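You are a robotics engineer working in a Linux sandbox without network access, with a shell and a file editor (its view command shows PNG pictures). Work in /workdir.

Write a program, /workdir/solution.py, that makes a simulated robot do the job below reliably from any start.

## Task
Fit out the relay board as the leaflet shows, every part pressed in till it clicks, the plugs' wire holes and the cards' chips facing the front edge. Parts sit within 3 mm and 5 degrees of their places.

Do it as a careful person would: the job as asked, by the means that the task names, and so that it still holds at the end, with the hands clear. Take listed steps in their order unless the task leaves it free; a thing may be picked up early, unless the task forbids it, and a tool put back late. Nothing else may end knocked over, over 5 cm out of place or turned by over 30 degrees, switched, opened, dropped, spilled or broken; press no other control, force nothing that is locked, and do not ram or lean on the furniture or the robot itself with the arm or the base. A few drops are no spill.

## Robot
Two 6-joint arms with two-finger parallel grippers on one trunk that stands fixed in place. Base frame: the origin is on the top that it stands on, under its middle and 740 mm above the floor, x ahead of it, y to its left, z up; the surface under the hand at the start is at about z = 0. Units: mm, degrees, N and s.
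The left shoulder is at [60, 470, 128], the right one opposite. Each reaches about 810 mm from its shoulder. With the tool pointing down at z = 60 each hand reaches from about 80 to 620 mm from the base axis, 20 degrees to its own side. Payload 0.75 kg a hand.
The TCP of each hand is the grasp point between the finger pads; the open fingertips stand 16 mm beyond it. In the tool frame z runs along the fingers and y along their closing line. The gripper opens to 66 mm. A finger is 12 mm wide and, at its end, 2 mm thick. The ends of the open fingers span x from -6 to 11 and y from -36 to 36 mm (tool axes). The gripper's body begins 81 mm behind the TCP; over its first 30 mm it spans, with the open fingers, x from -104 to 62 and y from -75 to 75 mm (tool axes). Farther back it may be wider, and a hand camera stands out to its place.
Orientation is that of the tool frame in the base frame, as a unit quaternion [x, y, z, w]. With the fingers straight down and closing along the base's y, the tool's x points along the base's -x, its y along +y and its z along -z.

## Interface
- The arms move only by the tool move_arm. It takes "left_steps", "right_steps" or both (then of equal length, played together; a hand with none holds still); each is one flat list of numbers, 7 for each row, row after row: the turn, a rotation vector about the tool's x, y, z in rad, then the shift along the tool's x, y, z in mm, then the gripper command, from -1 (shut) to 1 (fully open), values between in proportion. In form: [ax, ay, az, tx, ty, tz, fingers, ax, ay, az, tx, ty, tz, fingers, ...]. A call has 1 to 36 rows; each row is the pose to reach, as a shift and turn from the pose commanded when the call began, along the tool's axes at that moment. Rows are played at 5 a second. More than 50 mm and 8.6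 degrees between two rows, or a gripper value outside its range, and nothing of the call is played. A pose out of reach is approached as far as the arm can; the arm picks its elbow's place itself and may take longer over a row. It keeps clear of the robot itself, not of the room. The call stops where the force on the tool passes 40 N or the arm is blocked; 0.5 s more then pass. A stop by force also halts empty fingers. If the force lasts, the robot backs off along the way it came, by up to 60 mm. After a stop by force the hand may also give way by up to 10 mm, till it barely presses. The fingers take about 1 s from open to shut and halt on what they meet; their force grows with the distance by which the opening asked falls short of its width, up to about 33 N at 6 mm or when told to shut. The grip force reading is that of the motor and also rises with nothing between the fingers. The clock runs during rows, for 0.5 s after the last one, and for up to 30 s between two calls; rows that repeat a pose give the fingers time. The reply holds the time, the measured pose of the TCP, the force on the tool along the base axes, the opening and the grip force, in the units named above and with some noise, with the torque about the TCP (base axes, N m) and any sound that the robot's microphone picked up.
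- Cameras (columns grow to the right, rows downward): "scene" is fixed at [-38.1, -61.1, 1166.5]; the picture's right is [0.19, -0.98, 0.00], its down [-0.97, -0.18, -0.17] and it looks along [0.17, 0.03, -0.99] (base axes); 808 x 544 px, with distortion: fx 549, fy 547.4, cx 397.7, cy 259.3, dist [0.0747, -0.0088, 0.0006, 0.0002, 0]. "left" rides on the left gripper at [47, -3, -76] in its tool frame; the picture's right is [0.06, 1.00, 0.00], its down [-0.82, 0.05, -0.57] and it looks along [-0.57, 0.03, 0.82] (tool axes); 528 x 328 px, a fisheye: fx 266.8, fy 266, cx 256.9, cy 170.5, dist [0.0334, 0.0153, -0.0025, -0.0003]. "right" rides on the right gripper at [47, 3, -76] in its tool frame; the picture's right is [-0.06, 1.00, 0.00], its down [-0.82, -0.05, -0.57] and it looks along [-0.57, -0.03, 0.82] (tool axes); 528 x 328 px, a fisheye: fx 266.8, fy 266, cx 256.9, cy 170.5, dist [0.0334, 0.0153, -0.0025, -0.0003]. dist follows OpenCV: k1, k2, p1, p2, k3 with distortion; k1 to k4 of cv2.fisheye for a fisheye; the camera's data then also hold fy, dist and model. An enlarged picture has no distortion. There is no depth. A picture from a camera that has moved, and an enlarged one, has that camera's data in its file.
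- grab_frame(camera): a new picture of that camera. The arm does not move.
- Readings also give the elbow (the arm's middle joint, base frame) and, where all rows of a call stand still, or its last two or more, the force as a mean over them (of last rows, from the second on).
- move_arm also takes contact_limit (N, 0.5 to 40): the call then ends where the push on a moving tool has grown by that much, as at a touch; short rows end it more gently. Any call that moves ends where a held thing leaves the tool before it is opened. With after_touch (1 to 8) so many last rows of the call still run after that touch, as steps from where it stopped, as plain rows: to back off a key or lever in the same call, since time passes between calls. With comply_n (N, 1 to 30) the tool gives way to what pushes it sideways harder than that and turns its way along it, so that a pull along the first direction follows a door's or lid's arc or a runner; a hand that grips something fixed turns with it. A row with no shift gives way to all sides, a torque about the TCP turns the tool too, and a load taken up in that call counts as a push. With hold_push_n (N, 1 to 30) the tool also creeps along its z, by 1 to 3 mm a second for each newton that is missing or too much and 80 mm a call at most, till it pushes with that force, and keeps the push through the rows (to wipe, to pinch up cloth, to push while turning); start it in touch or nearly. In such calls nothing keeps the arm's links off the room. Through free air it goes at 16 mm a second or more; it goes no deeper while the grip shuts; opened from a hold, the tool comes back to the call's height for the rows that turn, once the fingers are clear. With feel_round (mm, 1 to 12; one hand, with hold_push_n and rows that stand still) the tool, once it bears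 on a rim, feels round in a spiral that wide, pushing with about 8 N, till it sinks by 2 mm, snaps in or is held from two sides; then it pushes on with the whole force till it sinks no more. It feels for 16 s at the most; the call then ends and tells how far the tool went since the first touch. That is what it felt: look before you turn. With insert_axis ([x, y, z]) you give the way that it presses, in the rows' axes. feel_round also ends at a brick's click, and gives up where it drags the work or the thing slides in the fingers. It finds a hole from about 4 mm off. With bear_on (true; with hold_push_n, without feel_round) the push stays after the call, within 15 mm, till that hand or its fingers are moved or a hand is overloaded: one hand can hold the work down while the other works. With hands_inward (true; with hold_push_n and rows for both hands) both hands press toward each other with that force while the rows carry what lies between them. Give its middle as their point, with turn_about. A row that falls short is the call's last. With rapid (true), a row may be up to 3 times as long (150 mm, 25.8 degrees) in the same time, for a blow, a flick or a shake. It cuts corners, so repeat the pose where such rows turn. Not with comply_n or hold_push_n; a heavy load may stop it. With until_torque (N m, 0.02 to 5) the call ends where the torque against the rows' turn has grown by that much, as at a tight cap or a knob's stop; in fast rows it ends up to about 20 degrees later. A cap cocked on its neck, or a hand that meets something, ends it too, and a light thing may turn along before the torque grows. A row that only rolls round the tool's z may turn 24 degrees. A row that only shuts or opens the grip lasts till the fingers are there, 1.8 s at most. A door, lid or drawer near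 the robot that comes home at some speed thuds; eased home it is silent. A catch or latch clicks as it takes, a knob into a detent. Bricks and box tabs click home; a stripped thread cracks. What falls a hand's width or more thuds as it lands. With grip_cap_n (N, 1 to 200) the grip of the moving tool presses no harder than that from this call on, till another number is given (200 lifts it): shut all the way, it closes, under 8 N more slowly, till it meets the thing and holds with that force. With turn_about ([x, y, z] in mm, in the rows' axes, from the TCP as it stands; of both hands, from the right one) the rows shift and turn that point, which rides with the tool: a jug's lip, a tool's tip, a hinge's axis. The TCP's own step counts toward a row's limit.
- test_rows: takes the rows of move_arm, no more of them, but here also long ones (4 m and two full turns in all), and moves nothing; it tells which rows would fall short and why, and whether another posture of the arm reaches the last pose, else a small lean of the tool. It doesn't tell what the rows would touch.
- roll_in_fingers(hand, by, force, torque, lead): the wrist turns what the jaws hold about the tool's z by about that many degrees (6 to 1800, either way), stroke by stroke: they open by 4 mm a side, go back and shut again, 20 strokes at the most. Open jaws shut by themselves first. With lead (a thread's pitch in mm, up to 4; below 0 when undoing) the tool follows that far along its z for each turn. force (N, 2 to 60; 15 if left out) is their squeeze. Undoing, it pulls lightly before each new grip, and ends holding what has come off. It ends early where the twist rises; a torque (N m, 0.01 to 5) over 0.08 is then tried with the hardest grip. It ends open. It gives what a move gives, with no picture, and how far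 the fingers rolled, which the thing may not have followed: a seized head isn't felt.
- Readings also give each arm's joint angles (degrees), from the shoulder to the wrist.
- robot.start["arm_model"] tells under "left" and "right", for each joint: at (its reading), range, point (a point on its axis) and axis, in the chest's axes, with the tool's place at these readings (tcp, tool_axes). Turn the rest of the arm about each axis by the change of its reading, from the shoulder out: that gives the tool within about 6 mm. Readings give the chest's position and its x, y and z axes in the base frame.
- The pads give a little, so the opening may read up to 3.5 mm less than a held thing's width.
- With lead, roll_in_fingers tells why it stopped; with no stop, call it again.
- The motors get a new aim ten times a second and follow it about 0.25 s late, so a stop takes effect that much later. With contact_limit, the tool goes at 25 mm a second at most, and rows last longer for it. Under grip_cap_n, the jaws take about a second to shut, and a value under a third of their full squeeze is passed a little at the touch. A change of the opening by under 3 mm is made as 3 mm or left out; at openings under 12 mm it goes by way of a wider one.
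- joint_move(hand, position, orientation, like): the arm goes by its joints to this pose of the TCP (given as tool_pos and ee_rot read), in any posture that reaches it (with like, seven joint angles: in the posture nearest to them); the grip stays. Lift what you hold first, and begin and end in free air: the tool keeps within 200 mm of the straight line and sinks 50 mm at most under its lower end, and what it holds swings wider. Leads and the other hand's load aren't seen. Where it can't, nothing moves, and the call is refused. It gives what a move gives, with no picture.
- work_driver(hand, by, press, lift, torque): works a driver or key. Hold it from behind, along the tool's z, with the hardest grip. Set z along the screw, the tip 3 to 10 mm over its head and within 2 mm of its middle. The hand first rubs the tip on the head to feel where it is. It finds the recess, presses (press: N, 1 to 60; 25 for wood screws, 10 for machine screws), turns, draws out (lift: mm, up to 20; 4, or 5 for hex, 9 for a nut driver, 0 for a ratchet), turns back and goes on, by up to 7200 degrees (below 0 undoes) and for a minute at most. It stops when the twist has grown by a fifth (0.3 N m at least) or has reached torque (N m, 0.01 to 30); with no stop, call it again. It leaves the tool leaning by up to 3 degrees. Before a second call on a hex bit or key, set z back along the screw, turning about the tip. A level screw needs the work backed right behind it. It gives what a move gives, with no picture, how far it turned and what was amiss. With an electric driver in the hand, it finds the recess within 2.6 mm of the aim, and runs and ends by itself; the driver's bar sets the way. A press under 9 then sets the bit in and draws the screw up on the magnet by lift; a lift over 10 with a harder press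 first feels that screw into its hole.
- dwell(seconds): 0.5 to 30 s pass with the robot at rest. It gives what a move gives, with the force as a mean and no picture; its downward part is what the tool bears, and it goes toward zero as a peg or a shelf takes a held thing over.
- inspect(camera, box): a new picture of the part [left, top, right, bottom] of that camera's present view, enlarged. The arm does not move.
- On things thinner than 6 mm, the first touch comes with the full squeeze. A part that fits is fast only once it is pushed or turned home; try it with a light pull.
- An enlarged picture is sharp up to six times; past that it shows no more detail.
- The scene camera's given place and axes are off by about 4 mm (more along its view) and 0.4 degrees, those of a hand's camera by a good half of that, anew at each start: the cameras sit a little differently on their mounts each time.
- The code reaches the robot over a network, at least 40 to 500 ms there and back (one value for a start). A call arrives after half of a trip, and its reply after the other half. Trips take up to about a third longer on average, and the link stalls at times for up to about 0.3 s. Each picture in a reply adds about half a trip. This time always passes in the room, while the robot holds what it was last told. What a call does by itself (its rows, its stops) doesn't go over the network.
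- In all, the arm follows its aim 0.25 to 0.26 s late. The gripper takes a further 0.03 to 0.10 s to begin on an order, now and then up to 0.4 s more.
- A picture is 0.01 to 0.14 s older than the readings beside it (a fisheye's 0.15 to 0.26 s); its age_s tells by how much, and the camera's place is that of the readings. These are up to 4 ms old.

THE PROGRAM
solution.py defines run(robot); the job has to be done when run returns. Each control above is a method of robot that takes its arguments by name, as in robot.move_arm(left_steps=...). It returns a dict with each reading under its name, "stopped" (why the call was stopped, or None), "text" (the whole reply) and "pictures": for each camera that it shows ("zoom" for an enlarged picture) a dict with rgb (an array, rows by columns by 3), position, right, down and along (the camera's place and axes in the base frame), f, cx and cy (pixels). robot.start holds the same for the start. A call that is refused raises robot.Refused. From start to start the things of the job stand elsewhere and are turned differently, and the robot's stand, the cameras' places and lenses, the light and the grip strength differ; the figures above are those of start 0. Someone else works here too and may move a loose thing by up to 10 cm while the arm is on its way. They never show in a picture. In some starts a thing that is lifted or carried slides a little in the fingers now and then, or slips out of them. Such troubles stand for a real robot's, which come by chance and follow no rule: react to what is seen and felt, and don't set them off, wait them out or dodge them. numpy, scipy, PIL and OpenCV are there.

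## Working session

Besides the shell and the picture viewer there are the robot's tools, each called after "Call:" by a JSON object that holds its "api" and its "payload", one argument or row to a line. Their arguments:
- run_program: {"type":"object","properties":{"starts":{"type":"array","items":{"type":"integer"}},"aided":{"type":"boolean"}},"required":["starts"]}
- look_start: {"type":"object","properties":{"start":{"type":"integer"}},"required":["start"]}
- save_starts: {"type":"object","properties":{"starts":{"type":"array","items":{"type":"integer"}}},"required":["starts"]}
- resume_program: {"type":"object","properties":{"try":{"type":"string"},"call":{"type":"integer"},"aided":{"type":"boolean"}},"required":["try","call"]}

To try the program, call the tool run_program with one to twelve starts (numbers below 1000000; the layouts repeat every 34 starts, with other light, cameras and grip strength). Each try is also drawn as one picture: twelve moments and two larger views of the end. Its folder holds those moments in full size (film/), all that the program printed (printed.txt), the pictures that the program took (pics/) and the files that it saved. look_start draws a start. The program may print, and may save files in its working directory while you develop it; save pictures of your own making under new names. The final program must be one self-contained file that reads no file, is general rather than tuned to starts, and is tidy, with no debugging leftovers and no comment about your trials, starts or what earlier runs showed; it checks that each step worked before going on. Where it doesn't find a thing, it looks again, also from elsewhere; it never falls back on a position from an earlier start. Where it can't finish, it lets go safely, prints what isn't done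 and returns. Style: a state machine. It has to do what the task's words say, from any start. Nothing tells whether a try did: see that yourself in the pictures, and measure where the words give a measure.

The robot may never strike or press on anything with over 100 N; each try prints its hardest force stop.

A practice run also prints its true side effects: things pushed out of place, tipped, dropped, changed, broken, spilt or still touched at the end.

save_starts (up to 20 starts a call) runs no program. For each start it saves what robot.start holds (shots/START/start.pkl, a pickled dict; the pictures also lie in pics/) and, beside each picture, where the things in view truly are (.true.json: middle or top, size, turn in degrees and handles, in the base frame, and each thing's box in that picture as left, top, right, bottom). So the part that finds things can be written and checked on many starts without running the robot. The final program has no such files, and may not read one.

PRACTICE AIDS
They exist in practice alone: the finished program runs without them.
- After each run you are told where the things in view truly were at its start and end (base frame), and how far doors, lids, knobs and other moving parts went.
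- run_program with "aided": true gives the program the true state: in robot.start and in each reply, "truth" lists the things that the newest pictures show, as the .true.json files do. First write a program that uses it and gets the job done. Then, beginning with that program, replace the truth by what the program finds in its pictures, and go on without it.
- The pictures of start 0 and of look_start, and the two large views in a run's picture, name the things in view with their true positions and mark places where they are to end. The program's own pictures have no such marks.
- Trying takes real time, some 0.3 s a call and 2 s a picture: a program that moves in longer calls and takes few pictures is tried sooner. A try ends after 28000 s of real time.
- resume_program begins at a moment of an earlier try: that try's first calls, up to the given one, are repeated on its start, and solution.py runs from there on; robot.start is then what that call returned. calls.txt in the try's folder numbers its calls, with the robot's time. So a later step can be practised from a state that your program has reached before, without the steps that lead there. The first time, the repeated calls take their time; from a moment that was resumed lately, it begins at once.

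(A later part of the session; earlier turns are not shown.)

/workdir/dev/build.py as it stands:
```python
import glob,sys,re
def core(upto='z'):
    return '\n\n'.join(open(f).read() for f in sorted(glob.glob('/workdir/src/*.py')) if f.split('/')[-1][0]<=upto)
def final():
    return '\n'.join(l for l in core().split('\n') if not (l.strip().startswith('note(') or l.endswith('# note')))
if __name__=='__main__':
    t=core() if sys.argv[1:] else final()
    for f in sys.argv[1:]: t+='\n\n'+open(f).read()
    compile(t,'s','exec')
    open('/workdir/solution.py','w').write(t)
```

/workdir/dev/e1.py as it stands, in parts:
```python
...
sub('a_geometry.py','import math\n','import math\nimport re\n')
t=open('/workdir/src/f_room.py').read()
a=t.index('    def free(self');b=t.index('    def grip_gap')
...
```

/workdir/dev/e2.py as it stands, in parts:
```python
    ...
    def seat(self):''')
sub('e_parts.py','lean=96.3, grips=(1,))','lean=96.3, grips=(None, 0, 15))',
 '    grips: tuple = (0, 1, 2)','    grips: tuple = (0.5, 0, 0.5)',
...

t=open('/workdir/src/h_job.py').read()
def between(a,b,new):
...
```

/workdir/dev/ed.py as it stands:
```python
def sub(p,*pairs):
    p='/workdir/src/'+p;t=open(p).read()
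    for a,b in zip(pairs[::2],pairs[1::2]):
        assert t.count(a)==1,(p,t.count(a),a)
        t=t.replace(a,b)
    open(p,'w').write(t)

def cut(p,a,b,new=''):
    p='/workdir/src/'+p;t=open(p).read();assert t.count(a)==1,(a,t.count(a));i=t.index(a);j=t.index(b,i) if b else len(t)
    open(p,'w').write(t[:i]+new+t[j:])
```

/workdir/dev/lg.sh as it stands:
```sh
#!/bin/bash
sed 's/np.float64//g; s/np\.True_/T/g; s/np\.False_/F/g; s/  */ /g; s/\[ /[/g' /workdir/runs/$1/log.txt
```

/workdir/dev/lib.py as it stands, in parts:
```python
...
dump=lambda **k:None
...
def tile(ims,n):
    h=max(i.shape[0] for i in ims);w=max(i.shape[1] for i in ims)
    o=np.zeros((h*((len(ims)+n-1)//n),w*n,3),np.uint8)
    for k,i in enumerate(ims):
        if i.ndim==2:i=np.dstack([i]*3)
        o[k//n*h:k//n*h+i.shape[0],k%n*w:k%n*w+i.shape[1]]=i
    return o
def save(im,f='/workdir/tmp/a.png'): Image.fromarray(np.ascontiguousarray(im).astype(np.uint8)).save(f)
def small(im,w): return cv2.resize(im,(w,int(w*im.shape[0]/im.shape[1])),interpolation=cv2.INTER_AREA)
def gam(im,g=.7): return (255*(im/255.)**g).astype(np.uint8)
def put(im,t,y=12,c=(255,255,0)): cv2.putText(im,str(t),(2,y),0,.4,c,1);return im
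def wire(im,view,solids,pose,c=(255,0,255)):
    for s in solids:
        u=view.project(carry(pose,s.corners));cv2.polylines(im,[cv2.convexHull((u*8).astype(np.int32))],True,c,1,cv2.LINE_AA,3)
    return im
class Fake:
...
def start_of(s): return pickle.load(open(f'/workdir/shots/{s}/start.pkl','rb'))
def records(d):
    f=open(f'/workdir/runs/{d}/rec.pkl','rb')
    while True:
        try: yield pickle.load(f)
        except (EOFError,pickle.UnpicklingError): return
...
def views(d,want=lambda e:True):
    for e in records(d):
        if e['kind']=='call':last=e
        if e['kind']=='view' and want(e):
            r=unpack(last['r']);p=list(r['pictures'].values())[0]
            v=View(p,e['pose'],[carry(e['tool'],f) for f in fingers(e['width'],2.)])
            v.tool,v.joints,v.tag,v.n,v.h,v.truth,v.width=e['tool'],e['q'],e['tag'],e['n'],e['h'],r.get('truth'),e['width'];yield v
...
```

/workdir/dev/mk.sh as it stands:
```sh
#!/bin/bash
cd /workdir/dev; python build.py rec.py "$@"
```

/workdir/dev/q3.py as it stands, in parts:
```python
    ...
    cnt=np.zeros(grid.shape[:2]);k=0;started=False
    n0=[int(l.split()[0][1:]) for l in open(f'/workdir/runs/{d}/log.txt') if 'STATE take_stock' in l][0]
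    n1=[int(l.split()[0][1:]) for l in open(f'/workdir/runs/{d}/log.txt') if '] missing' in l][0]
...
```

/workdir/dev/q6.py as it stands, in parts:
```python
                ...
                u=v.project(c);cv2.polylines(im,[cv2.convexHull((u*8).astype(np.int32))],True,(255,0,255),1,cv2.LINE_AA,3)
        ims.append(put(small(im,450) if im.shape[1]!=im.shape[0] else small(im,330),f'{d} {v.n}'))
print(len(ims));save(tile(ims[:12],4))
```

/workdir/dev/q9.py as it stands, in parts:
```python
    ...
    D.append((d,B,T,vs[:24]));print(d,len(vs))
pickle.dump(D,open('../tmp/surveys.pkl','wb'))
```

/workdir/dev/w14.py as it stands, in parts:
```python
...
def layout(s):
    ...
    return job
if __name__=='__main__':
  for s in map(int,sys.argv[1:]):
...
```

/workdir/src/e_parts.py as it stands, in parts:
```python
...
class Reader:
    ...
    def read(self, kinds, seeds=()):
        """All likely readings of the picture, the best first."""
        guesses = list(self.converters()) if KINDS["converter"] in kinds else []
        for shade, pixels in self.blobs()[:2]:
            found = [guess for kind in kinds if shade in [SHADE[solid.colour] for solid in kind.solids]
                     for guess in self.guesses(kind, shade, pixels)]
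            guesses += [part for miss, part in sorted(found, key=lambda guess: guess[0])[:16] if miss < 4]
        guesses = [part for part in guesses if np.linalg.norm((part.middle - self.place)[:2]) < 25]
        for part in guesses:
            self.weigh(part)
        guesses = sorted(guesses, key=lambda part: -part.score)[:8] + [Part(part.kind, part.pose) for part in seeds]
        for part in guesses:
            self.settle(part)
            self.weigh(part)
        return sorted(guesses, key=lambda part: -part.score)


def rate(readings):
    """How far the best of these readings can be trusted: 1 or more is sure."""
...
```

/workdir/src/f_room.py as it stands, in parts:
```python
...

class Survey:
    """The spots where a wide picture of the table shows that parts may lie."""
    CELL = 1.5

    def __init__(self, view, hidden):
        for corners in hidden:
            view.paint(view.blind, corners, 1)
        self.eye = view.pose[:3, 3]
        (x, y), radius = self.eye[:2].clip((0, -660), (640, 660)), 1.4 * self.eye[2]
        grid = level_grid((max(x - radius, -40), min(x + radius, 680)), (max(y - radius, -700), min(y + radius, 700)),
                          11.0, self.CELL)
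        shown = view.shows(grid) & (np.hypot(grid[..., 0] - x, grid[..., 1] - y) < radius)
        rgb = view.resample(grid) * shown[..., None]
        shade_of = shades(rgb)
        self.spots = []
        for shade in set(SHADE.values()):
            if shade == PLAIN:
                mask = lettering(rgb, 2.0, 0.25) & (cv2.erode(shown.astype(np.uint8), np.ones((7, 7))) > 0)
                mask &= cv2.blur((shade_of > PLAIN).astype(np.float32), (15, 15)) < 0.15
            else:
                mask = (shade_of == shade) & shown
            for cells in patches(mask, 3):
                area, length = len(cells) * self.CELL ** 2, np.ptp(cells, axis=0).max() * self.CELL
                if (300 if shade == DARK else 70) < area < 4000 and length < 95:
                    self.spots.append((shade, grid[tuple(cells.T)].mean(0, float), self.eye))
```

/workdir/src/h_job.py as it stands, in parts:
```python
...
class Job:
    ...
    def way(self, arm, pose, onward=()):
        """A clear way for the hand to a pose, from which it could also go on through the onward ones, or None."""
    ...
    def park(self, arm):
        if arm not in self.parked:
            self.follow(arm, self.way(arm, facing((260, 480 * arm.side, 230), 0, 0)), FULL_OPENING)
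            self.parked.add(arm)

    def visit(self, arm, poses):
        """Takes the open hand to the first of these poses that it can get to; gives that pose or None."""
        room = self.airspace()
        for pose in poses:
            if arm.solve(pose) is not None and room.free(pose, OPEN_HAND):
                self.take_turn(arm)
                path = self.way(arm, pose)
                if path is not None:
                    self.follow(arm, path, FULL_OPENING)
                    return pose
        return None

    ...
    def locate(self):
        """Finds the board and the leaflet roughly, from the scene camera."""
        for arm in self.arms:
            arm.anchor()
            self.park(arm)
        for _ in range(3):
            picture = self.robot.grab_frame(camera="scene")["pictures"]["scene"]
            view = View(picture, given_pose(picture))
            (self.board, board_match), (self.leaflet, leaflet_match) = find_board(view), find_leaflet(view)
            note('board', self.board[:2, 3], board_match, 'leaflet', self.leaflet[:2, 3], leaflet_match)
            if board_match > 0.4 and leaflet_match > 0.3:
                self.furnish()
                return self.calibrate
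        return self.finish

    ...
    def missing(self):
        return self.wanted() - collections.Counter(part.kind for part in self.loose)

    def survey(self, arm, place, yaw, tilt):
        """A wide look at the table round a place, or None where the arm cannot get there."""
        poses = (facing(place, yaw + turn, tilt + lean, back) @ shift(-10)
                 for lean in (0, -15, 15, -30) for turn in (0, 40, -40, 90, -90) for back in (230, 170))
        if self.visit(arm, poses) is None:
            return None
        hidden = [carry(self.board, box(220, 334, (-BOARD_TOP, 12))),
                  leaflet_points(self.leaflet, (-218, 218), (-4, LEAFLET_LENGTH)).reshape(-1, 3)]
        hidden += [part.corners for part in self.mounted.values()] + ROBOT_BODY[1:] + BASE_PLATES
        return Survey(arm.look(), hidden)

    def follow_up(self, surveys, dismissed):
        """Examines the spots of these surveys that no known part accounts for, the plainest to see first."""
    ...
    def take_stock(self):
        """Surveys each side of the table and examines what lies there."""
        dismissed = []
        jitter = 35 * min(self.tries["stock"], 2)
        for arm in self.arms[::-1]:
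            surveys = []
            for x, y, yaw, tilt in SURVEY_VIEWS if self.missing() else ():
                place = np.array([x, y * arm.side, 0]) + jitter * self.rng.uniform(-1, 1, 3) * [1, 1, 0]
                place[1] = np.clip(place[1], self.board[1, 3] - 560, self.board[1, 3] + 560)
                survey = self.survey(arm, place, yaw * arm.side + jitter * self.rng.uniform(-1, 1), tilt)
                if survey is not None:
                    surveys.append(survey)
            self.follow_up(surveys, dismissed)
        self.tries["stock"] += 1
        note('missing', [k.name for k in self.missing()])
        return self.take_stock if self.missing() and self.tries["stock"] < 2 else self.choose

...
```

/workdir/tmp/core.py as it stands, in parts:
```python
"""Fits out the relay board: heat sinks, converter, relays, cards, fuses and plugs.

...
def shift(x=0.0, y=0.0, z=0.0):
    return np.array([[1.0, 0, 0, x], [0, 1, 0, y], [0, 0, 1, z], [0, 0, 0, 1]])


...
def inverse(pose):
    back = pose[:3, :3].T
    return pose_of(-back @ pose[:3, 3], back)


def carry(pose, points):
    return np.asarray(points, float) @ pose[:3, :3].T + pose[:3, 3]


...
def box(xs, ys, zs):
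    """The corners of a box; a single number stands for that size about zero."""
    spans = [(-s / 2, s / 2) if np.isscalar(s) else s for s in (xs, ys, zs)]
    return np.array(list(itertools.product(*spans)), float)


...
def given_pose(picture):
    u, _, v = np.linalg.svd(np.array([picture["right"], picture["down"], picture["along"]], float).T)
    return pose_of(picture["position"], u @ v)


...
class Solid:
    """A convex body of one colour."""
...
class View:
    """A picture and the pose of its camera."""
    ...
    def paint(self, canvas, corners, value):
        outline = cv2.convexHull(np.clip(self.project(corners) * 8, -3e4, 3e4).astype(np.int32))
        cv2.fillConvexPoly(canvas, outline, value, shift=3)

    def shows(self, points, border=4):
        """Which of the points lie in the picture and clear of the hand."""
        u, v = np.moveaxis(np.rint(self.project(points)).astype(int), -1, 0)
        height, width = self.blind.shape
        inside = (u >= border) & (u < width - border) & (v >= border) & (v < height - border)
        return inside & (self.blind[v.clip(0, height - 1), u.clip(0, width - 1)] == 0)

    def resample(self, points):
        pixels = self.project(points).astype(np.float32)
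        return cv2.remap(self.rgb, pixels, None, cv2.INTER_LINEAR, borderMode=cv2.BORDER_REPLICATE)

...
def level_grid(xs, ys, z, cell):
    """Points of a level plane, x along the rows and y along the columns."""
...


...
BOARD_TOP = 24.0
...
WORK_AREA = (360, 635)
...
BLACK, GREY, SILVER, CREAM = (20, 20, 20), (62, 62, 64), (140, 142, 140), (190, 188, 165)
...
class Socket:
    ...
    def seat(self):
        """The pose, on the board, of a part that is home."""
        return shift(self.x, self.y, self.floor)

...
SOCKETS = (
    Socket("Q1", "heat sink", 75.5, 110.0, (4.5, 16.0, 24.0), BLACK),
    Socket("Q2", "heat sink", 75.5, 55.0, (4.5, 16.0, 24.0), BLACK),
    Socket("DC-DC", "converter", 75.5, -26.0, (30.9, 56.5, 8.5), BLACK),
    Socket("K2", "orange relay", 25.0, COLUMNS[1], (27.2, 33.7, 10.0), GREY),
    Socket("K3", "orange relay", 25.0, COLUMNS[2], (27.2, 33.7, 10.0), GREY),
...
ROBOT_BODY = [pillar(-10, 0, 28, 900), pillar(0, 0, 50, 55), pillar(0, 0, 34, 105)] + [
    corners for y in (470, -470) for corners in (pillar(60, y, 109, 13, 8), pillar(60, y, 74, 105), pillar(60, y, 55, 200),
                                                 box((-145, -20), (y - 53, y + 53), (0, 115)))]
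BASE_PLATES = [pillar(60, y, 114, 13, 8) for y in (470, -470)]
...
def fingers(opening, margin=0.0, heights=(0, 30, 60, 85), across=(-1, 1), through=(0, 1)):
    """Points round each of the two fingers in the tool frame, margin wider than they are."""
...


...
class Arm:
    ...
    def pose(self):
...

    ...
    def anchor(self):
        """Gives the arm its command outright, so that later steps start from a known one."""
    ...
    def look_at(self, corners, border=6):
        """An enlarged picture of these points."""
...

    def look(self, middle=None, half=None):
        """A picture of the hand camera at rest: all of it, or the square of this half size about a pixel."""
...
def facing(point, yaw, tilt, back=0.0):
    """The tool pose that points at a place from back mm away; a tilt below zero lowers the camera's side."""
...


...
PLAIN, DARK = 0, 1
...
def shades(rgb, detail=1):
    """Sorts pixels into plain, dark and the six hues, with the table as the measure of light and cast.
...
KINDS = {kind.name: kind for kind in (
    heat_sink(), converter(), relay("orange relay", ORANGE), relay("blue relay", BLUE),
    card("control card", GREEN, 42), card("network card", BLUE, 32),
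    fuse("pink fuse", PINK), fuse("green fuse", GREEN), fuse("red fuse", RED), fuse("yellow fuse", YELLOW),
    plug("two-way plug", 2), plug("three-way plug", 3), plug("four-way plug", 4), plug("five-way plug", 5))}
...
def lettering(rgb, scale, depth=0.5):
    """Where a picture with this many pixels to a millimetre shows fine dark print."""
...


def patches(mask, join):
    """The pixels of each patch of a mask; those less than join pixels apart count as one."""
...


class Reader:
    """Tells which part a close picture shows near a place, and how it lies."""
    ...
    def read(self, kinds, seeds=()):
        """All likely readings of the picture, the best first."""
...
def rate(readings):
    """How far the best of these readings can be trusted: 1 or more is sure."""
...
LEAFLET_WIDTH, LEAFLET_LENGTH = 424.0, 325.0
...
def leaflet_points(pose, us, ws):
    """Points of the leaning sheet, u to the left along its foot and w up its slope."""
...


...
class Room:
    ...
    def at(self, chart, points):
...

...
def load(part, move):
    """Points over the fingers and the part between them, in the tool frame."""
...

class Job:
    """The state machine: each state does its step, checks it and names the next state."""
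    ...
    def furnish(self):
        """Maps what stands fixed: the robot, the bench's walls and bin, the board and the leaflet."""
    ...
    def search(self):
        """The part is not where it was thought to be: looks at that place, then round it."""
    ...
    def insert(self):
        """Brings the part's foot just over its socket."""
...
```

```bash
cd /workdir/dev; cat > q10.py <<'E'
from lib import *
D=pickle.load(open('../tmp/surveys.pkl','rb'))
def prep(pic,e,B):
    pic=dict(pic,rgb=cv2.imdecode(pic['rgb'],1))
    v=View(pic,e['pose'],[carry(e['tool']@shift(z=1),f) for f in fingers(e['width']-1,1.)])
    for c in [carry(B['board'], box(220, 334, (-BOARD_TOP, 12))),leaflet_points(B['leaflet'], (-218, 218), (-4, LEAFLET_LENGTH)).reshape(-1, 3)]+ROBOT_BODY[1:]+BASE_PLATES: v.paint(v.blind,c,1)
    eye=v.pose[:3,3];(x,y),radius=eye[:2].clip((0,-660),(640,660)),1.4*eye[2]
    grid = level_grid((max(x - radius, -40), min(x + radius, 680)), (max(y - radius, -700), min(y + radius, 700)),11.0, 1.5)
    shown = v.shows(grid) & (np.hypot(grid[..., 0] - x, grid[..., 1] - y) < radius)
    rgb = v.resample(grid) * shown[..., None]
    return v,grid,shown,rgb,shades(rgb)
def old(rgb,shown,sh):
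    mask = lettering(rgb, 2.0, 0.25) & (cv2.erode(shown.astype(np.uint8), np.ones((7, 7))) > 0)
    mask &= cv2.blur((sh > PLAIN).astype(np.float32), (15, 15)) < 0.15
    return mask,70
def mk(t,k=5,area=120):
  def f(rgb,shown,sh):
    level=np.log(cv2.GaussianBlur(rgb.max(-1),(0,0),0.6).astype(np.float32)+12)
    closed=cv2.morphologyEx(level,cv2.MORPH_CLOSE,np.ones((k,k),np.uint8))
    bright=cv2.morphologyEx(closed,cv2.MORPH_TOPHAT,cv2.getStructuringElement(cv2.MORPH_ELLIPSE,(25,25)))
    ink=cv2.blur(closed-level,(7,7))
    mask=(bright>t[0])&(ink>t[1])&(cv2.dilate((sh>PLAIN).astype(np.uint8),np.ones((7,7)))==0)
    return mask,area
  return f
if __name__=='__main__':
  F={'old':old,'a':mk((.1,.03)),'b':mk((.07,.03)),'c':mk((.1,.02)),'d':mk((.15,0)),'e':mk((.05,.04))}
  tot=collections.Counter()
  for d,B,T,vs in D:
    c=np.array([t['centre'][:2] for t in T if 'conv' in t['name']][0]);allp=np.array([t['centre'][:2] for t in T])
    job=Job(Fake(start_of(0)));job.board,job.leaflet=B['board'],B['leaflet'];job.furnish()
    hit=collections.Counter();false=collections.defaultdict(list)
    for pic,e in vs:
        v,grid,shown,rgb,sh=prep(pic,e,B)
        for k,f in F.items():
            m,A=f(rgb,shown,sh)
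            for cells in patches(m,3):
                area, length = len(cells) * 2.25, np.ptp(cells, axis=0).max() * 1.5
                if A<area<4000 and length<95:
                    p=grid[tuple(cells.T)].mean(0,float)
                    if not((np.abs(carry(inverse(job.board), p)[:2]) < WORK_AREA).all() and job.furniture.at(job.furniture.heights,p)<100):continue
                    if np.linalg.norm(p[:2]-c)<22:hit[k]+=1
                    elif np.linalg.norm(allp-p[:2],axis=1).min()>20 and all(np.linalg.norm(p-q)>23 for q in false[k]):false[k].append(p)
    print(d.ljust(13),'  '.join(f'{k} {hit[k]}/{len(false[k])}'.ljust(8) for k in F),[p[:2].round().tolist() for p in false['b']][:5])
E
python q10.py
```

```text
010_start0    old 4/1   a 3/2     b 3/2     c 3/3     d 3/30    e 3/1    [[139.0, -18.0], [465.0, 684.0]]
010_start1    old 6/1   a 6/0     b 6/0     c 6/0     d 6/23    e 6/0    []
010_start10   old 2/0   a 3/0     b 3/0     c 3/0     d 3/27    e 3/0    []
010_start17   old 5/2   a 3/4     b 3/4     c 4/2     d 4/28    e 3/2    [[453.0, 95.0], [453.0, 149.0], [444.0, 260.0], [447.0, 199.0]]
010_start23   old 1/0   a 5/1     b 5/2     c 5/3     d 5/31    e 4/0    [[467.0, 24.0], [479.0, -59.0]]
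010_start3    old 4/1   a 4/0     b 4/1     c 4/1     d 4/27    e 3/3    [[281.0, -310.0]]
010_start4    old 4/0   a 5/0     b 5/0     c 5/1     d 6/26    e 5/0    []
010_start5    old 3/0   a 4/2     b 4/4     c 4/1     d 4/34    e 3/3    [[475.0, -113.0], [260.0, -296.0], [477.0, 91.0], [479.0, 29.0]]
012_start1    old 6/2   a 6/1     b 6/0     c 6/1     d 6/29    e 6/4    []
012_start16   old 4/2   a 4/1     b 4/1     c 4/3     d 4/29    e 4/3    [[463.0, 45.0]]
012_start17   old 5/2   a 3/3     b 3/3     c 4/2     d 3/30    e 3/3    [[450.0, 280.0], [552.0, 444.0], [448.0, 157.0]]
012_start19   old 3/0   a 3/2     b 3/1     c 5/3     d 3/30    e 3/1    [[446.0, 15.0]]
012_start21   old 6/1   a 8/1     b 8/1     c 8/1     d 7/26    e 8/1    [[121.0, -232.0]]
012_start24   old 2/1   a 5/3     b 5/3     c 5/2     d 5/25    e 5/2    [[58.0, 14.0], [458.0, 193.0], [486.0, 52.0]]
012_start3    old 4/1   a 4/1     b 4/1     c 4/1     d 4/26    e 4/3    [[491.0, 85.0]]
012_start6    old 3/2   a 5/2     b 5/3     c 5/1     d 5/21    e 5/1    [[501.0, 131.0], [331.0, -292.0], [505.0, 157.0]]
015_start1    old 6/2   a 6/0     b 6/0     c 6/0     d 6/31    e 6/1    []
015_start16   old 4/2   a 4/0     b 4/0     c 4/3     d 4/29    e 4/3    []
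015_start24   old 2/2   a 5/2     b 5/2     c 5/2     d 5/29    e 5/1    [[58.0, 14.0], [486.0, 47.0]]
015_start6    old 2/2   a 5/2     b 5/2     c 5/1     d 5/24    e 5/1    [[501.0, 125.0], [329.0, -292.0]]
016_start103  old 0/1   a 6/2     b 6/2     c 7/2     d 7/30    e 5/3    [[447.0, 179.0], [460.0, -57.0]]
016_start114  old 6/0   a 4/2     b 4/1     c 4/1     d 4/36    e 4/1    [[314.0, -107.0]]
016_start126  old 5/2   a 5/2     b 5/2     c 5/4     d 5/29    e 5/2    [[59.0, 18.0], [538.0, 490.0]]
```

```bash
cd /workdir/dev; cat > q11.py <<'E'
from q10 import *
import q10
def mk2(w,t,area=120):
  def f(rgb,shown,sh):
    level=np.log(cv2.GaussianBlur(rgb.max(-1),(0,0),0.6).astype(np.float32)+12)
    closed=cv2.morphologyEx(level,cv2.MORPH_CLOSE,np.ones((5,5),np.uint8))
    bright=cv2.morphologyEx(closed,cv2.MORPH_TOPHAT,cv2.getStructuringElement(cv2.MORPH_ELLIPSE,(25,25)))
    ink=cv2.blur(closed-level,(7,7))
    mask=(ink*(np.minimum(bright,.2)+w)>t)&(cv2.dilate((sh>PLAIN).astype(np.uint8),np.ones((9,9)))==0)
    return mask,area
  return f
F={'old':old,'a':mk((.1,.03)),'p':mk2(.03,.005),'q':mk2(.05,.006),'r':mk2(.05,.0075),'s':mk2(.1,.009)}
for blur,gain in ((0,1),(.8,1),(0,1.45),(.6,1.3)):
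  H=collections.defaultdict(list);Fa=collections.defaultdict(list)
  for d,B,T,vs in D[::2]+D[-3:-2]:
    c=np.array([t['centre'][:2] for t in T if 'conv' in t['name']][0]);allp=np.array([t['centre'][:2] for t in T])
    job=Job(Fake(start_of(0)));job.board,job.leaflet=B['board'],B['leaflet'];job.furnish()
    hit=collections.Counter();false=collections.defaultdict(list)
    for pic,e in vs:
        im=cv2.imdecode(pic['rgb'],1).astype(np.float32)
        if blur:im=cv2.GaussianBlur(im,(0,0),blur)
        pic=dict(pic,rgb=cv2.imencode('.bmp',(im*gain).clip(0,255).astype(np.uint8))[1])
        v,grid,shown,rgb,sh=prep(pic,e,B)
        for k,f in F.items():
            m,A=f(rgb,shown,sh)
            for cells in patches(m,3):
                area, length = len(cells) * 2.25, np.ptp(cells, axis=0).max() * 1.5
                if A<area<4000 and length<95:
                    p=grid[tuple(cells.T)].mean(0,float)
                    if not((np.abs(carry(inverse(job.board), p)[:2]) < WORK_AREA).all() and job.furniture.at(job.furniture.heights,p)<100):continue
                    if np.linalg.norm(p[:2]-c)<22:hit[k]+=1
                    elif np.linalg.norm(allp-p[:2],axis=1).min()>20 and all(np.linalg.norm(p-q)>23 for q in false[k]):false[k].append(p)
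    for k in F:H[k].append(hit[k]);Fa[k].append(len(false[k]))
  print(blur,gain)
  for k in F:print('  ',k,H[k],'false',np.mean(Fa[k]).round(1))
E
python q11.py; python - <<'E'
import sys;sys.path.insert(0,'/workdir/dev')
from lib import *
for s in range(34):
    r=start_of(s);print(s,[int(np.percentile(r['pictures'][k]['rgb'].max(-1),90)) for k in ('left','right')],end='; ')
E
```

```text
0 1
   old [4, 2, 1, 4, 6, 5, 6, 4, 6, 2, 0, 5, 0] false 1.2
   a [3, 3, 5, 5, 6, 3, 8, 4, 6, 5, 6, 5, 6] false 1.3
   p [3, 3, 5, 5, 6, 3, 8, 4, 6, 5, 7, 5, 7] false 1.7
   q [3, 3, 5, 5, 6, 3, 8, 4, 6, 5, 7, 5, 7] false 2.2
   r [3, 3, 5, 5, 6, 3, 8, 4, 6, 5, 5, 5, 5] false 1.3
   s [3, 3, 5, 5, 6, 3, 8, 4, 6, 5, 6, 4, 6] false 1.7
0.8 1
   old [1, 2, 1, 0, 0, 5, 2, 1, 1, 1, 0, 2, 0] false 0.8
   a [2, 2, 4, 5, 6, 3, 8, 3, 5, 3, 5, 5, 5] false 1.2
   p [2, 2, 4, 5, 6, 3, 8, 3, 6, 4, 5, 4, 5] false 1.6
   q [2, 2, 4, 5, 6, 3, 8, 3, 6, 4, 5, 4, 5] false 1.8
   r [2, 2, 4, 5, 6, 3, 8, 3, 5, 3, 5, 4, 5] false 1.1
   s [2, 2, 4, 5, 6, 3, 8, 3, 5, 3, 5, 4, 5] false 1.4
0 1.45
   old [3, 2, 2, 0, 1, 3, 3, 1, 0, 1, 0, 5, 0] false 1.2
   a [2, 0, 5, 5, 5, 2, 0, 3, 4, 1, 0, 5, 0] false 1.6
   p [2, 0, 5, 5, 5, 1, 0, 3, 5, 2, 0, 5, 0] false 1.8
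   q [2, 0, 5, 5, 5, 1, 0, 2, 5, 2, 0, 5, 0] false 2.1
   r [2, 0, 5, 3, 5, 1, 0, 2, 5, 1, 0, 5, 0] false 1.4
   s [2, 0, 5, 4, 5, 2, 0, 2, 5, 2, 0, 4, 0] false 2.1
0.6 1.3
   old [2, 2, 1, 0, 0, 3, 2, 2, 1, 1, 0, 4, 0] false 1.1
   a [2, 0, 4, 5, 6, 3, 1, 3, 5, 4, 2, 5, 2] false 1.7
   p [2, 0, 4, 5, 6, 3, 1, 3, 5, 5, 4, 5, 4] false 1.6
   q [2, 0, 4, 5, 6, 3, 1, 3, 5, 5, 3, 5, 3] false 1.7
   r [2, 0, 4, 5, 6, 1, 1, 3, 5, 3, 1, 4, 1] false 1.2
   s [2, 0, 4, 5, 6, 3, 1, 3, 5, 3, 1, 4, 1] false 1.5
0 [173, 146]; 1 [172, 169]; 2 [217, 191]; 3 [170, 195]; 4 [175, 184]; 5 [255, 184]; 6 [154, 171]; 7 [186, 193]; 8 [197, 155]; 9 [221, 178]; 10 [193, 213]; 11 [166, 169]; 12 [177, 111]; 13 [161, 144]; 14 [174, 153]; 15 [191, 162]; 16 [186, 170]; 17 [196, 183]; 18 [171, 177]; 19 [187, 179]; 20 [185, 167]; 21 [201, 236]; 22 [234, 225]; 23 [194, 131]; 24 [197, 159]; 25 [183, 178]; 26 [133, 178]; 27 [181, 158]; 28 [153, 171]; 29 [195, 207]; 30 [177, 204]; 31 [195, 191]; 32 [153, 173]; 33 [182, 157]; 
```

```bash
cd /workdir/dev; sed -i "s/level=np.log(cv2.GaussianBlur(rgb.max(-1),(0,0),0.6).astype(np.float32)+12)/level=np.log(cv2.GaussianBlur(rgb[...,2],(0,0),0.6).astype(np.float32)+12)/; s/^F=.*/F={'p':mk2(.03,.005),'r':mk2(.03,.0065)}/" q11.py; python q11.py; cat > q12.py <<'E'
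exec(open('q11.py').read().split('for blur,gain')[0])
from w14 import layout
for s in range(34):
    job=layout(s);p=job.robot.start['pictures']['scene'];v=View(p,given_pose(p))
    for c in [carry(job.board, box(220, 334, (-BOARD_TOP, 12))),leaflet_points(job.leaflet, (-218, 218), (-4, LEAFLET_LENGTH)).reshape(-1, 3)]+ROBOT_BODY[1:]+BASE_PLATES: v.paint(v.blind,c,1)
    grid=level_grid((-40,680),(-700,700),11.,1.5);shown=v.shows(grid);rgb=v.resample(grid)*shown[...,None];sh=shades(rgb)
    c=[q.middle for q in job.loose if q.kind.name=='converter'][0]
    m,A=F['p'](rgb,shown,sh);o=[]
    for cells in patches(m,3):
        area, length = len(cells) * 2.25, np.ptp(cells, axis=0).max() * 1.5
        if A<area<4000 and length<95:
            q=grid[tuple(cells.T)].mean(0,float)
            if (np.abs(carry(inverse(job.board), q)[:2]) < WORK_AREA).all() and job.furniture.at(job.furniture.heights,q)<100:o.append(int(np.linalg.norm((q-c)[:2])))
    print(s,sorted(o)[:1],len(o),end='; ')
E
python q12.py
```

```text
0 1
   p [3, 3, 5, 5, 6, 4, 8, 4, 6, 5, 7, 5, 7] false 1.6
   r [3, 3, 5, 5, 6, 3, 8, 4, 6, 5, 6, 5, 6] false 1.5
0.8 1
   p [2, 2, 4, 5, 6, 3, 8, 3, 6, 5, 5, 4, 5] false 2.1
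   r [2, 2, 4, 5, 5, 3, 8, 3, 5, 3, 5, 4, 5] false 1.2
0 1.45
   p [3, 1, 5, 5, 6, 4, 2, 3, 5, 4, 0, 5, 0] false 2.1
   r [3, 1, 5, 5, 6, 3, 1, 3, 5, 3, 0, 5, 0] false 1.8
0.6 1.3
   p [3, 3, 5, 5, 6, 4, 5, 3, 6, 5, 4, 5, 4] false 1.9
   r [2, 2, 4, 5, 6, 3, 3, 3, 5, 5, 2, 4, 2] false 1.7
0 [4] 1; 1 [17] 2; 2 [13] 2; 3 [0] 1; 4 [] 0; 5 [7] 1; 6 [7] 2; 7 [30] 1; 8 [15] 2; 9 [4] 1; 10 [15] 4; 11 [8] 4; 12 [10] 1; 13 [15] 2; 14 [10] 1; 15 [8] 3; 16 [] 0; 17 [11] 1; 18 [4] 1; 19 [3] 3; 20 [12] 1; 21 [11] 2; 22 [4] 1; 23 [17] 2; 24 [6] 1; 25 [2] 2; 26 [2] 2; 27 [8] 3; 28 [12] 2; 29 [10] 1; 30 [123] 2; 31 [6] 2; 32 [6] 1; 33 [5] 2; 
```

```bash
cd /workdir/dev; python - <<'E'
from ed import *
sub('f_room.py','''            if shade == PLAIN:
                mask = lettering(rgb, 2.0, 0.25) & (cv2.erode(shown.astype(np.uint8), np.ones((7, 7))) > 0)
                mask &= cv2.blur((shade_of > PLAIN).astype(np.float32), (15, 15)) < 0.15
            else:
                mask = (shade_of == shade) & shown
''','''            if shade == PLAIN:
                mask = labels(rgb) & (cv2.dilate(shade_of, np.ones((9, 9))) == PLAIN)
            else:
                mask = (shade_of == shade) & shown
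''','''(300 if shade == DARK else 70) < area''','''{DARK: 300, PLAIN: 120}.get(shade, 70) < area''',
'''class Survey:''','''def labels(rgb):
    """Where a map of the table shows a small patch that is lighter than its ground and has print on it."""
    level = np.log(cv2.GaussianBlur(rgb[..., 2], (0, 0), 0.6).astype(np.float32) + 12)
    paper = cv2.morphologyEx(level, cv2.MORPH_CLOSE, np.ones((5, 5), np.uint8))
    light = cv2.morphologyEx(paper, cv2.MORPH_TOPHAT, cv2.getStructuringElement(cv2.MORPH_ELLIPSE, (25, 25)))
    return cv2.blur(paper - level, (7, 7)) * (np.minimum(light, 0.2) + 0.03) > 0.005


class Survey:''')
sub('h_job.py','''        if self.visit(arm, poses) is None:
            return None
        hidden = [carry(self.board, box(220, 334, (-BOARD_TOP, 12))),
                  leaflet_points(self.leaflet, (-218, 218), (-4, LEAFLET_LENGTH)).reshape(-1, 3)]
        hidden += [part.corners for part in self.mounted.values()] + ROBOT_BODY[1:] + BASE_PLATES
        return Survey(arm.look(), hidden)
''','''        return None if self.visit(arm, poses) is None else Survey(arm.look(), self.fixtures())
''','''    def survey(self, arm, place, yaw, tilt):''','''    def fixtures(self):
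        """The things that a survey is to overlook."""
        board = carry(self.board, box(220, 334, (-BOARD_TOP, 12)))
        leaflet = leaflet_points(self.leaflet, (-218, 218), (-4, LEAFLET_LENGTH)).reshape(-1, 3)
        return [board, leaflet, *(part.corners for part in self.mounted.values()), *ROBOT_BODY[1:], *BASE_PLATES]

    def survey(self, arm, place, yaw, tilt):''',
'''            self.follow_up(surveys, dismissed)
        self.tries["stock"] += 1''','''            self.follow_up(surveys, dismissed)
        if self.missing():
            self.follow_up([Survey(self.overview(), self.fixtures())], dismissed)
        self.tries["stock"] += 1''',
'''        """Surveys each side of the table and examines what lies there."""''','''        """Surveys each side of the table, and if need be all of it from above, and examines what lies there."""''',
'''        for arm in self.arms:
            arm.anchor()
            self.park(arm)
        for _ in range(3):
            picture = self.robot.grab_frame(camera="scene")["pictures"]["scene"]
            view = View(picture, given_pose(picture))
''','''        for arm in self.arms:
            arm.anchor()
        for _ in range(3):
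            view = self.overview()
''','''    def visit(self, arm, poses):''','''    def overview(self):
        """A picture of the scene camera, with both hands out of its way."""
        for arm in self.arms:
            self.park(arm)
        picture = self.robot.grab_frame(camera="scene")["pictures"]["scene"]
        return View(picture, given_pose(picture))

    def visit(self, arm, poses):''')
E
cat > q13.py <<'E'
from lib import *
# close views of the converter
S=[]
for p in sorted(glob.glob('/workdir/runs/01[0-6]_start*')):
    d=os.path.basename(p);s=int(d.split('start')[1])
    c=np.array([t['centre'] for t in json.load(open(f'/workdir/shots/{s%34}/pics/000_scene.true.json'))['things'] if 'conv' in t['name']][0])
    k=0
    for e in records(d):
        if e['kind']=='call':last=e
        if e['kind']=='view' and e['width']>60:
            pic=list(last['r']['pictures'].values())[0]
            if pic.get('model')!='fisheye' and np.linalg.norm(e['pose'][:3,3]-c)<230:
                v=View(dict(pic,rgb=cv2.imdecode(pic['rgb'],1)),e['pose'])
                if v.shows(box(40,40,0)+c+[0,0,9],0).all(): S.append((d,pic,e,c));k+=1
                if k>=3:break
pickle.dump(S,open('../tmp/conv.pkl','wb'));print(len(S))
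E
python q13.py; cat > q14.py <<'E'
from lib import *
S=pickle.load(open('../tmp/conv.pkl','rb'))
for blur,gain in ((0,1),(.6,1),(1.,1),(0,1.45),(.6,1.3)):
    o=[]
    for d,pic,e,c in S:
        im=cv2.imdecode(pic['rgb'],1).astype(np.float32)
        if blur:im=cv2.GaussianBlur(im,(0,0),blur*pic['f']/267/1.5)
        v=View(dict(pic,rgb=(im*gain).clip(0,255)),e['pose'],[carry(e['tool']@shift(z=1),f) for f in fingers(e['width']-1,1.)])
        R=Reader(v,c).read([KINDS['converter']]);o.append(int(9.99*rate(R)))
    print(blur,gain,''.join(map(str,o)))
print([d[4:].replace('_start','')+'' for d,*_ in S])
E
python q14.py
```

```text
40
0 1 9999999999999999999999999999999999998959
0.6 1 9999999999999999999999999999999999998759
1.0 1 9999098999999999909998999999999799998888
0 1.45 9999999999999999499989999999999999995749
0.6 1.3 9999999999899999599899999999999999999689
['start0', 'start0', 'start0', 'start1', 'start10', 'start17', 'start23', 'start3', 'start3', 'start4', 'start5', 'start1', 'start1', 'start16', 'start16', 'start17', 'start17', 'start19', 'start19', 'start21', 'start21', 'start24', 'start3', 'start3', 'start3', 'start6', 'start6', 'start1', 'start1', 'start16', 'start16', 'start24', 'start6', 'start103', 'start103', 'start103', 'start114', 'start114', 'start114', 'start126']
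```

```bash
cd /workdir/dev; python - <<'E'
from ed import *
sub('e_parts.py','''        return sorted(guesses, key=lambda part: -part.score)


def rate''','''        return sorted((part for part in guesses if part.fit > 0.2), key=lambda part: -part.score)


def rate''')
E
cd ..; for s in 103 114 126; do echo == $s; dev/lg.sh 016_start$s | grep -E "press |MOUNTED|withdraw|heard|STATE poke" | python3 -c "
import sys,re
o=[]
for l in sys.stdin:
    m=re.search(r'press (bear [\d.]+|feel) \[ ?(\S+) +(\S+) +(\S+)',l)
    if m:o.append(f\"{m[1].replace('bear ','').replace('.0','')}:{float(m[4]):.1f}\"+(f'({float(m[2]):.1f},{float(m[3]):.1f})' if len(o)==0 or m[1]=='feel' or o[-1]=='W' else ''))
    elif 'snap' in l:o.append('*')
    elif 'pop' in l:o.append('POP')
    elif 'withdraw' in l:o.append('W')
    elif 'MOUNTED' in l:print(l.split()[-1],' '.join(o));o=[]
"; done; dev/lg.sh 016_start114 | awk -F'[][ ]' '$2>=548 && $2<=600' | cut -c1-220
```

```text
== 103
Q1 5:22.0(0.0,-0.6) feel:-0.6(-0.2,2.2) 7:-0.8 * 11:-1.8 16:-1.9 5:-1.4
Q2 5:22.3(0.8,0.6) feel:-0.4(0.5,-2.7) 7:-0.8 * 11:-1.6 16:-1.8 5:-1.3
K2 5:6.0(0.5,0.2) W 5:1.6(-0.6,1.1) 7:1.4 11:1.4 * 15:0.1 16:-0.0 5:0.4
K3 5:1.7(-0.0,0.9) 7:1.5 11:1.3 * 15:0.3 16:0.2 5:0.6
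K1 5:6.5(0.4,-0.2) feel:1.2(-0.6,0.8) 7:0.9 * 11:-0.2 16:-0.3 5:0.1
K4 5:4.5(0.2,0.9) 7:1.9 7:1.9 11:1.7 * 15:0.7 16:0.7 5:1.1
CONTROL 5:1.7(-0.1,-1.0) * 7:0.7 16:0.6 5:0.7
NETWORK * 5:0.6 16:0.6 5:0.7
F1 5:4.8(-0.8,0.7) * 7:0.8 16:-0.9 5:-0.5
F2 5:5.7(-0.4,0.4) 7:4.2 7:4.0 * 11:-0.7 16:-0.9 5:-0.4
F3 5:6.5(0.5,0.3) * feel:-0.0(0.3,0.5) 16:-0.5 5:0.2
F4 5:7.8(0.9,0.4) * feel:0.7(0.5,0.6) 16:0.3 5:0.7
X1 5:4.7(-0.7,-0.4) 7:4.2 11:2.1 * 11:-0.9 16:-1.3 5:-0.9
X2 5:3.5(0.6,0.2) 7:3.0 * 11:-0.8 16:-0.7 5:-0.8
X3 5:6.0(0.8,0.8) feel:3.6(0.8,0.2) 7:3.5 * 11:-0.0 16:-0.1 5:-0.1
X4 5:4.8(0.9,-0.3) 7:3.5 7:3.3 * 11:-0.6 16:-0.8 5:-0.6
== 114
Q1 5:15.0(-0.4,2.2) 7:8.3 7:1.9 7:0.2 7:0.1 * 11:-0.8 16:-0.8 5:-1.0
Q2 5:22.8(0.7,0.4) feel:-0.2(-0.1,-3.4) 7:-0.2 11:-0.2 * 15:-0.9 16:-0.9 5:-1.1
DC-DC 5:2.2(-0.1,1.3) 7:2.1 11:2.0 15:1.9 * 19:0.8 16:0.9 5:0.9
K2 5:1.6(-0.5,1.3) 7:1.4 11:1.4 * 15:0.6 16:0.5 5:0.4
K3 5:1.5(-0.5,0.7) 7:1.4 11:1.3 * 15:0.6 16:0.6 5:0.4
K1 5:6.0(0.3,0.4) * feel:0.2(-0.3,1.0) 16:0.4 5:0.2
K4 5:5.6(0.1,0.6) feel:1.6(-0.4,0.9) 7:1.6 11:1.5 * 15:0.4 16:0.4 5:0.2
CONTROL 5:2.2(-0.6,0.7) * 7:1.3 16:1.3 5:1.3
NETWORK 5:3.5(0.1,0.5) * 7:2.2 16:2.1 5:2.1
F1 5:5.1(-0.3,1.1) * 7:1.1 16:-0.0 5:-0.0
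F2 5:6.6(-0.3,0.8) * feel:-0.3(-0.6,0.6) 16:-0.2 5:-0.3
F3 5:5.8(-0.2,1.0) 7:4.3 7:4.0 * 11:0.1 16:-0.1 5:0.0
F4 5:6.3(-0.1,0.9) 7:4.6 7:4.2 * 11:-0.3 16:-0.5 5:-0.5
X1 5:6.0(-0.8,1.1) * feel:0.9(-0.8,2.2) 16:0.3 5:0.2
X2 5:8.0(0.4,1.7) * feel:2.2(0.3,3.2) 16:2.1 5:2.2
X3 5:6.4(2.2,1.3) * feel:0.0(2.2,0.7) 16:-0.2 5:0.1
X4 5:6.5(0.5,1.0) * feel:1.0(0.6,0.7) 16:0.8 5:0.9
== 126
Q1 5:21.4(0.2,1.4) * feel:-1.9(-0.9,-0.5) 16:-2.5 5:-2.4
Q2 5:29.3(3.7,-2.0) feel:-0.3(-1.7,2.1) 7:-0.0 11:-0.1 * 15:-1.3 16:-1.3 5:-1.4
DC-DC 5:1.4(0.7,-0.6) 7:1.4 11:1.3 15:1.1 * 19:0.2 16:0.3 5:0.4
K2 5:1.2(0.7,1.2) 7:1.3 11:1.2 * 15:0.4 16:0.4 5:0.1
K3 5:1.4(1.1,1.4) 7:1.4 11:1.5 * 15:0.6 16:0.6 5:0.1
K1 5:5.6(-0.0,1.5) * feel:-0.1(-0.4,2.0) 16:-0.1 5:-0.4
K4 5:1.5(-0.5,-0.5) 7:1.2 11:1.1 * 15:0.3 16:0.3 5:0.6
CONTROL 5:1.3(-0.7,-0.7) * 7:0.5 16:0.3 5:0.5
NETWORK * 5:0.6 16:0.5 5:0.7
F1 5:6.2(-1.0,0.2) 7:4.5 7:3.8 * 11:-0.3 16:-0.4 5:-0.6
F2 5:5.2(-0.3,-0.6) 7:4.3 * 11:0.0 16:-0.1 5:-0.3
F3 5:6.4(-0.1,-0.1) 7:4.8 7:4.7 * 11:0.6 16:0.4 5:0.7
F4 5:5.5(-0.5,-0.0) 7:4.3 7:3.9 * 11:0.7 16:-0.3 5:-0.1
X1 5:5.8(0.5,0.3) * feel:-0.1(0.7,-0.0) 16:-0.7 5:-0.5
X2 5:7.8(3.3,0.9) W 5:5.8(0.3,0.8) feel:3.3(0.5,0.0) 7:3.2 * 11:-0.4 16:-0.6 5:-0.4
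X3 5:7.9(0.1,0.8) * feel:2.7(0.1,0.8) 16:1.8 5:2.1
X4 5:6.0(0.2,1.1) feel:3.4(0.4,0.1) 7:3.4 * 11:0.2 16:-0.4 5:-0.3
[549 757] set [-1.38 -1.5 0.3 -0.09 -0.08 -0.31] 5.7
[552 761] STATE choose
[554 761] PLAN K3 next_move orange relay left False 3.7 [380. 440. 10.75] [360. 400. 0.] tilt [36, 54] 28.1
[554 761] STATE approach
[558 765] pre [(T, 1230, (0.59), (1.0)), (T, 1227, (0.51), (1.0)), (F, 1227, (0.66), (0.97))] [1.78 -2.89 0. ]
[558 765] STATE grasp
[560 770] at grasp [-0.33 -0.39 -0.33] 3.4
[561 772] width 27.0 28.1 30.7
[564 774] hold orange relay 0.98 [-0.79 0.04 -1.66] [0.23 2.03 0.04]
[564 774] STATE set_down
[566 780] TEXT stopped in row 25 (left hand): the held thing left the tool; the commanded pose is now the measured one
[566 780] STOPPED <run_path>.Stopped: stopped in row 25 (left hand): the held thing left the tool; the commanded pose is now the measured one
[566 780] STATE recover
[569 786] STATE search
[582 799] read [295.24 407.89 11. ] 0.89 [('orange relay', 1076, (0.77), (1.0)), ('orange relay', 1054, (0.76), (0.95))]
[586 806] read [294.44 408.91 14.05] 1.00 [('orange relay', 1244, (0.87), (0.99)), ('orange relay', 1243, (0.86), (0.99))]
[586 806] found orange relay [292.99 408.68 14.05] [-0.92 0.4 0. ] -23.628187939417902
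[586 806] STATE choose
[588 806] PLAN K3 next_move orange relay left False 4.0 [292.99 408.68 14.05] [351.31 425.33 14.05] tilt [0, 0] 21.5
[588 806] STATE approach
[591 815] pre [(T, 998, (0.96), (1.0)), (T, 997, (0.96), (1.0)), (F, 980, (0.86), (0.97))] [1.24 0.17 0. ]
[591 815] STATE grasp
[593 821] at grasp [-0.85 -0.34 -0.32] 4.0
[594 822] width 20.3 21.5 29.7
[596 824] hold orange relay 1.00 [0.4 0.03 -0.65] [0.08 -0.01 0.11]
[596 824] STATE set_down
[600 829] hold orange relay 1.00 [-0.01 -0. -0.06] [0.03 0.04 -0.01]
```

```bash
cd /workdir/dev; ./mk.sh; python w14.py 3; ls ../runs/016_start114/film; cat > q15.py <<'E'
from lib import *
# last hand pictures that show both heat sinks on the board, with the seated model drawn in
ims=[]
for d in sys.argv[1:]:
    B=[e for e in records(d) if e['kind']=='board'][0]['board']
    n0=[int(l.split()[0][1:]) for l in open(f'/workdir/runs/{d}/log.txt') if 'MOUNTED Q2' in l][0]
    P=carry(B,np.array([[75.5,110,30],[75.5,55,30.]]));best=[]
    for v in views(d,lambda e:e['n']>n0):
        if v.shows(P[1:],25).all() and (carry(inverse(v.pose),P)[:,2]>0).all() and np.linalg.norm(v.pose[:3,3]-P[1])<260:
            im=gam(v.rgb.copy(),.55)
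            for s in SOCKETS[:2]: wire(im,v,[Solid(box(24,30,(0,34)),BLACK)],B@s.seat())
            best.append(put(small(im,400),f'{d} {v.n}'))
    ims+=best[-3:]
save(tile(ims,3))
E
python q15.py 016_start103 016_start114 016_start126
```

```text
3 9s lL R L8 lL24 L llR R rR lL lL llR8 lL24 R rR rR R  [0, 0]
00_0s.png
01_42s.png
02_100s.png
03_165s.png
04_260s.png
05_409s.png
06_621s.png
07_768s.png
08_947s.png
09_1168s.png
10_1515s.png
11_1844s.png
```

View /workdir/tmp/a.png

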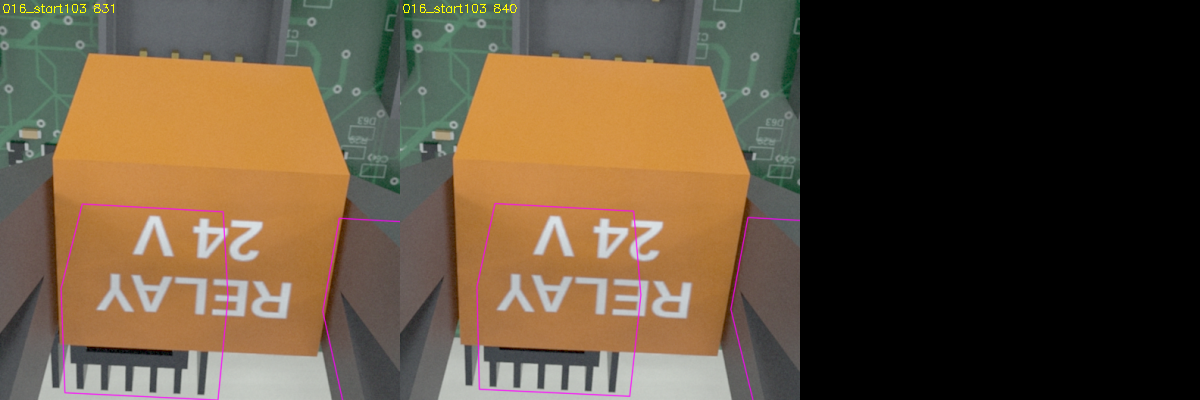

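```bash
cd /workdir/dev; cat > exp.py <<'E'
SUBSETS={}
_finish=Job.finish
def finish(self):
    if not self.held and not self.tries['look']:
        self.tries['look']+=1;_state['tag']='end'
        arm=self.arms[0];P=carry(self.board,(75.5,82,20))
        if self.visit(arm,(facing(P,yaw,-15,130) for yaw in (0,-20,-40,-60))) is not None: arm.look_at(box(40,100,44)+P,0)
    return _finish(self)
Job.finish=finish
E
./mk.sh; cat > pr.sh <<'E'
#!/bin/bash
cd /workdir; for d in runs/$1_start*; do s=$(basename $d); echo == $s; dev/lg.sh $s | grep -E "missing|STOPPED|STATE search|barred|REFUSED" | cut -c1-170|head -30; dev/lg.sh $s | grep -E "press |MOUNTED|withdraw|heard|STATE poke" | python3 -c "
import sys,re
o=[];ok=[]
for l in sys.stdin:
    m=re.search(r'press (bear [\d.]+|feel) \[ ?(\S+) +(\S+) +(\S+)',l)
    if m:o.append(f\"{m[1].replace('bear ','').replace('.0','')}:{float(m[4]):.1f}\"+(f'({float(m[2]):.1f},{float(m[3]):.1f})' if len(o)==0 or m[1]=='feel' or o[-1]=='W' else ''));z=float(m[4])
    elif 'snap' in l:o.append('*')
    elif 'pop' in l:o.append('POP')
    elif 'withdraw' in l:o.append('W')
    elif 'poke' in l:o.append('POKE')
    elif 'MOUNTED' in l:
        if 'W' in o or 'POP' in o or 'POKE' in o or len(o)>10 or abs(z)>3:print(l.split()[-1],' '.join(o))
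        else:ok.append(l.split()[-1])
        o=[]
print('plain:',*ok);print(*o)
"; done
E
chmod +x pr.sh
```

```text
(no output)
```

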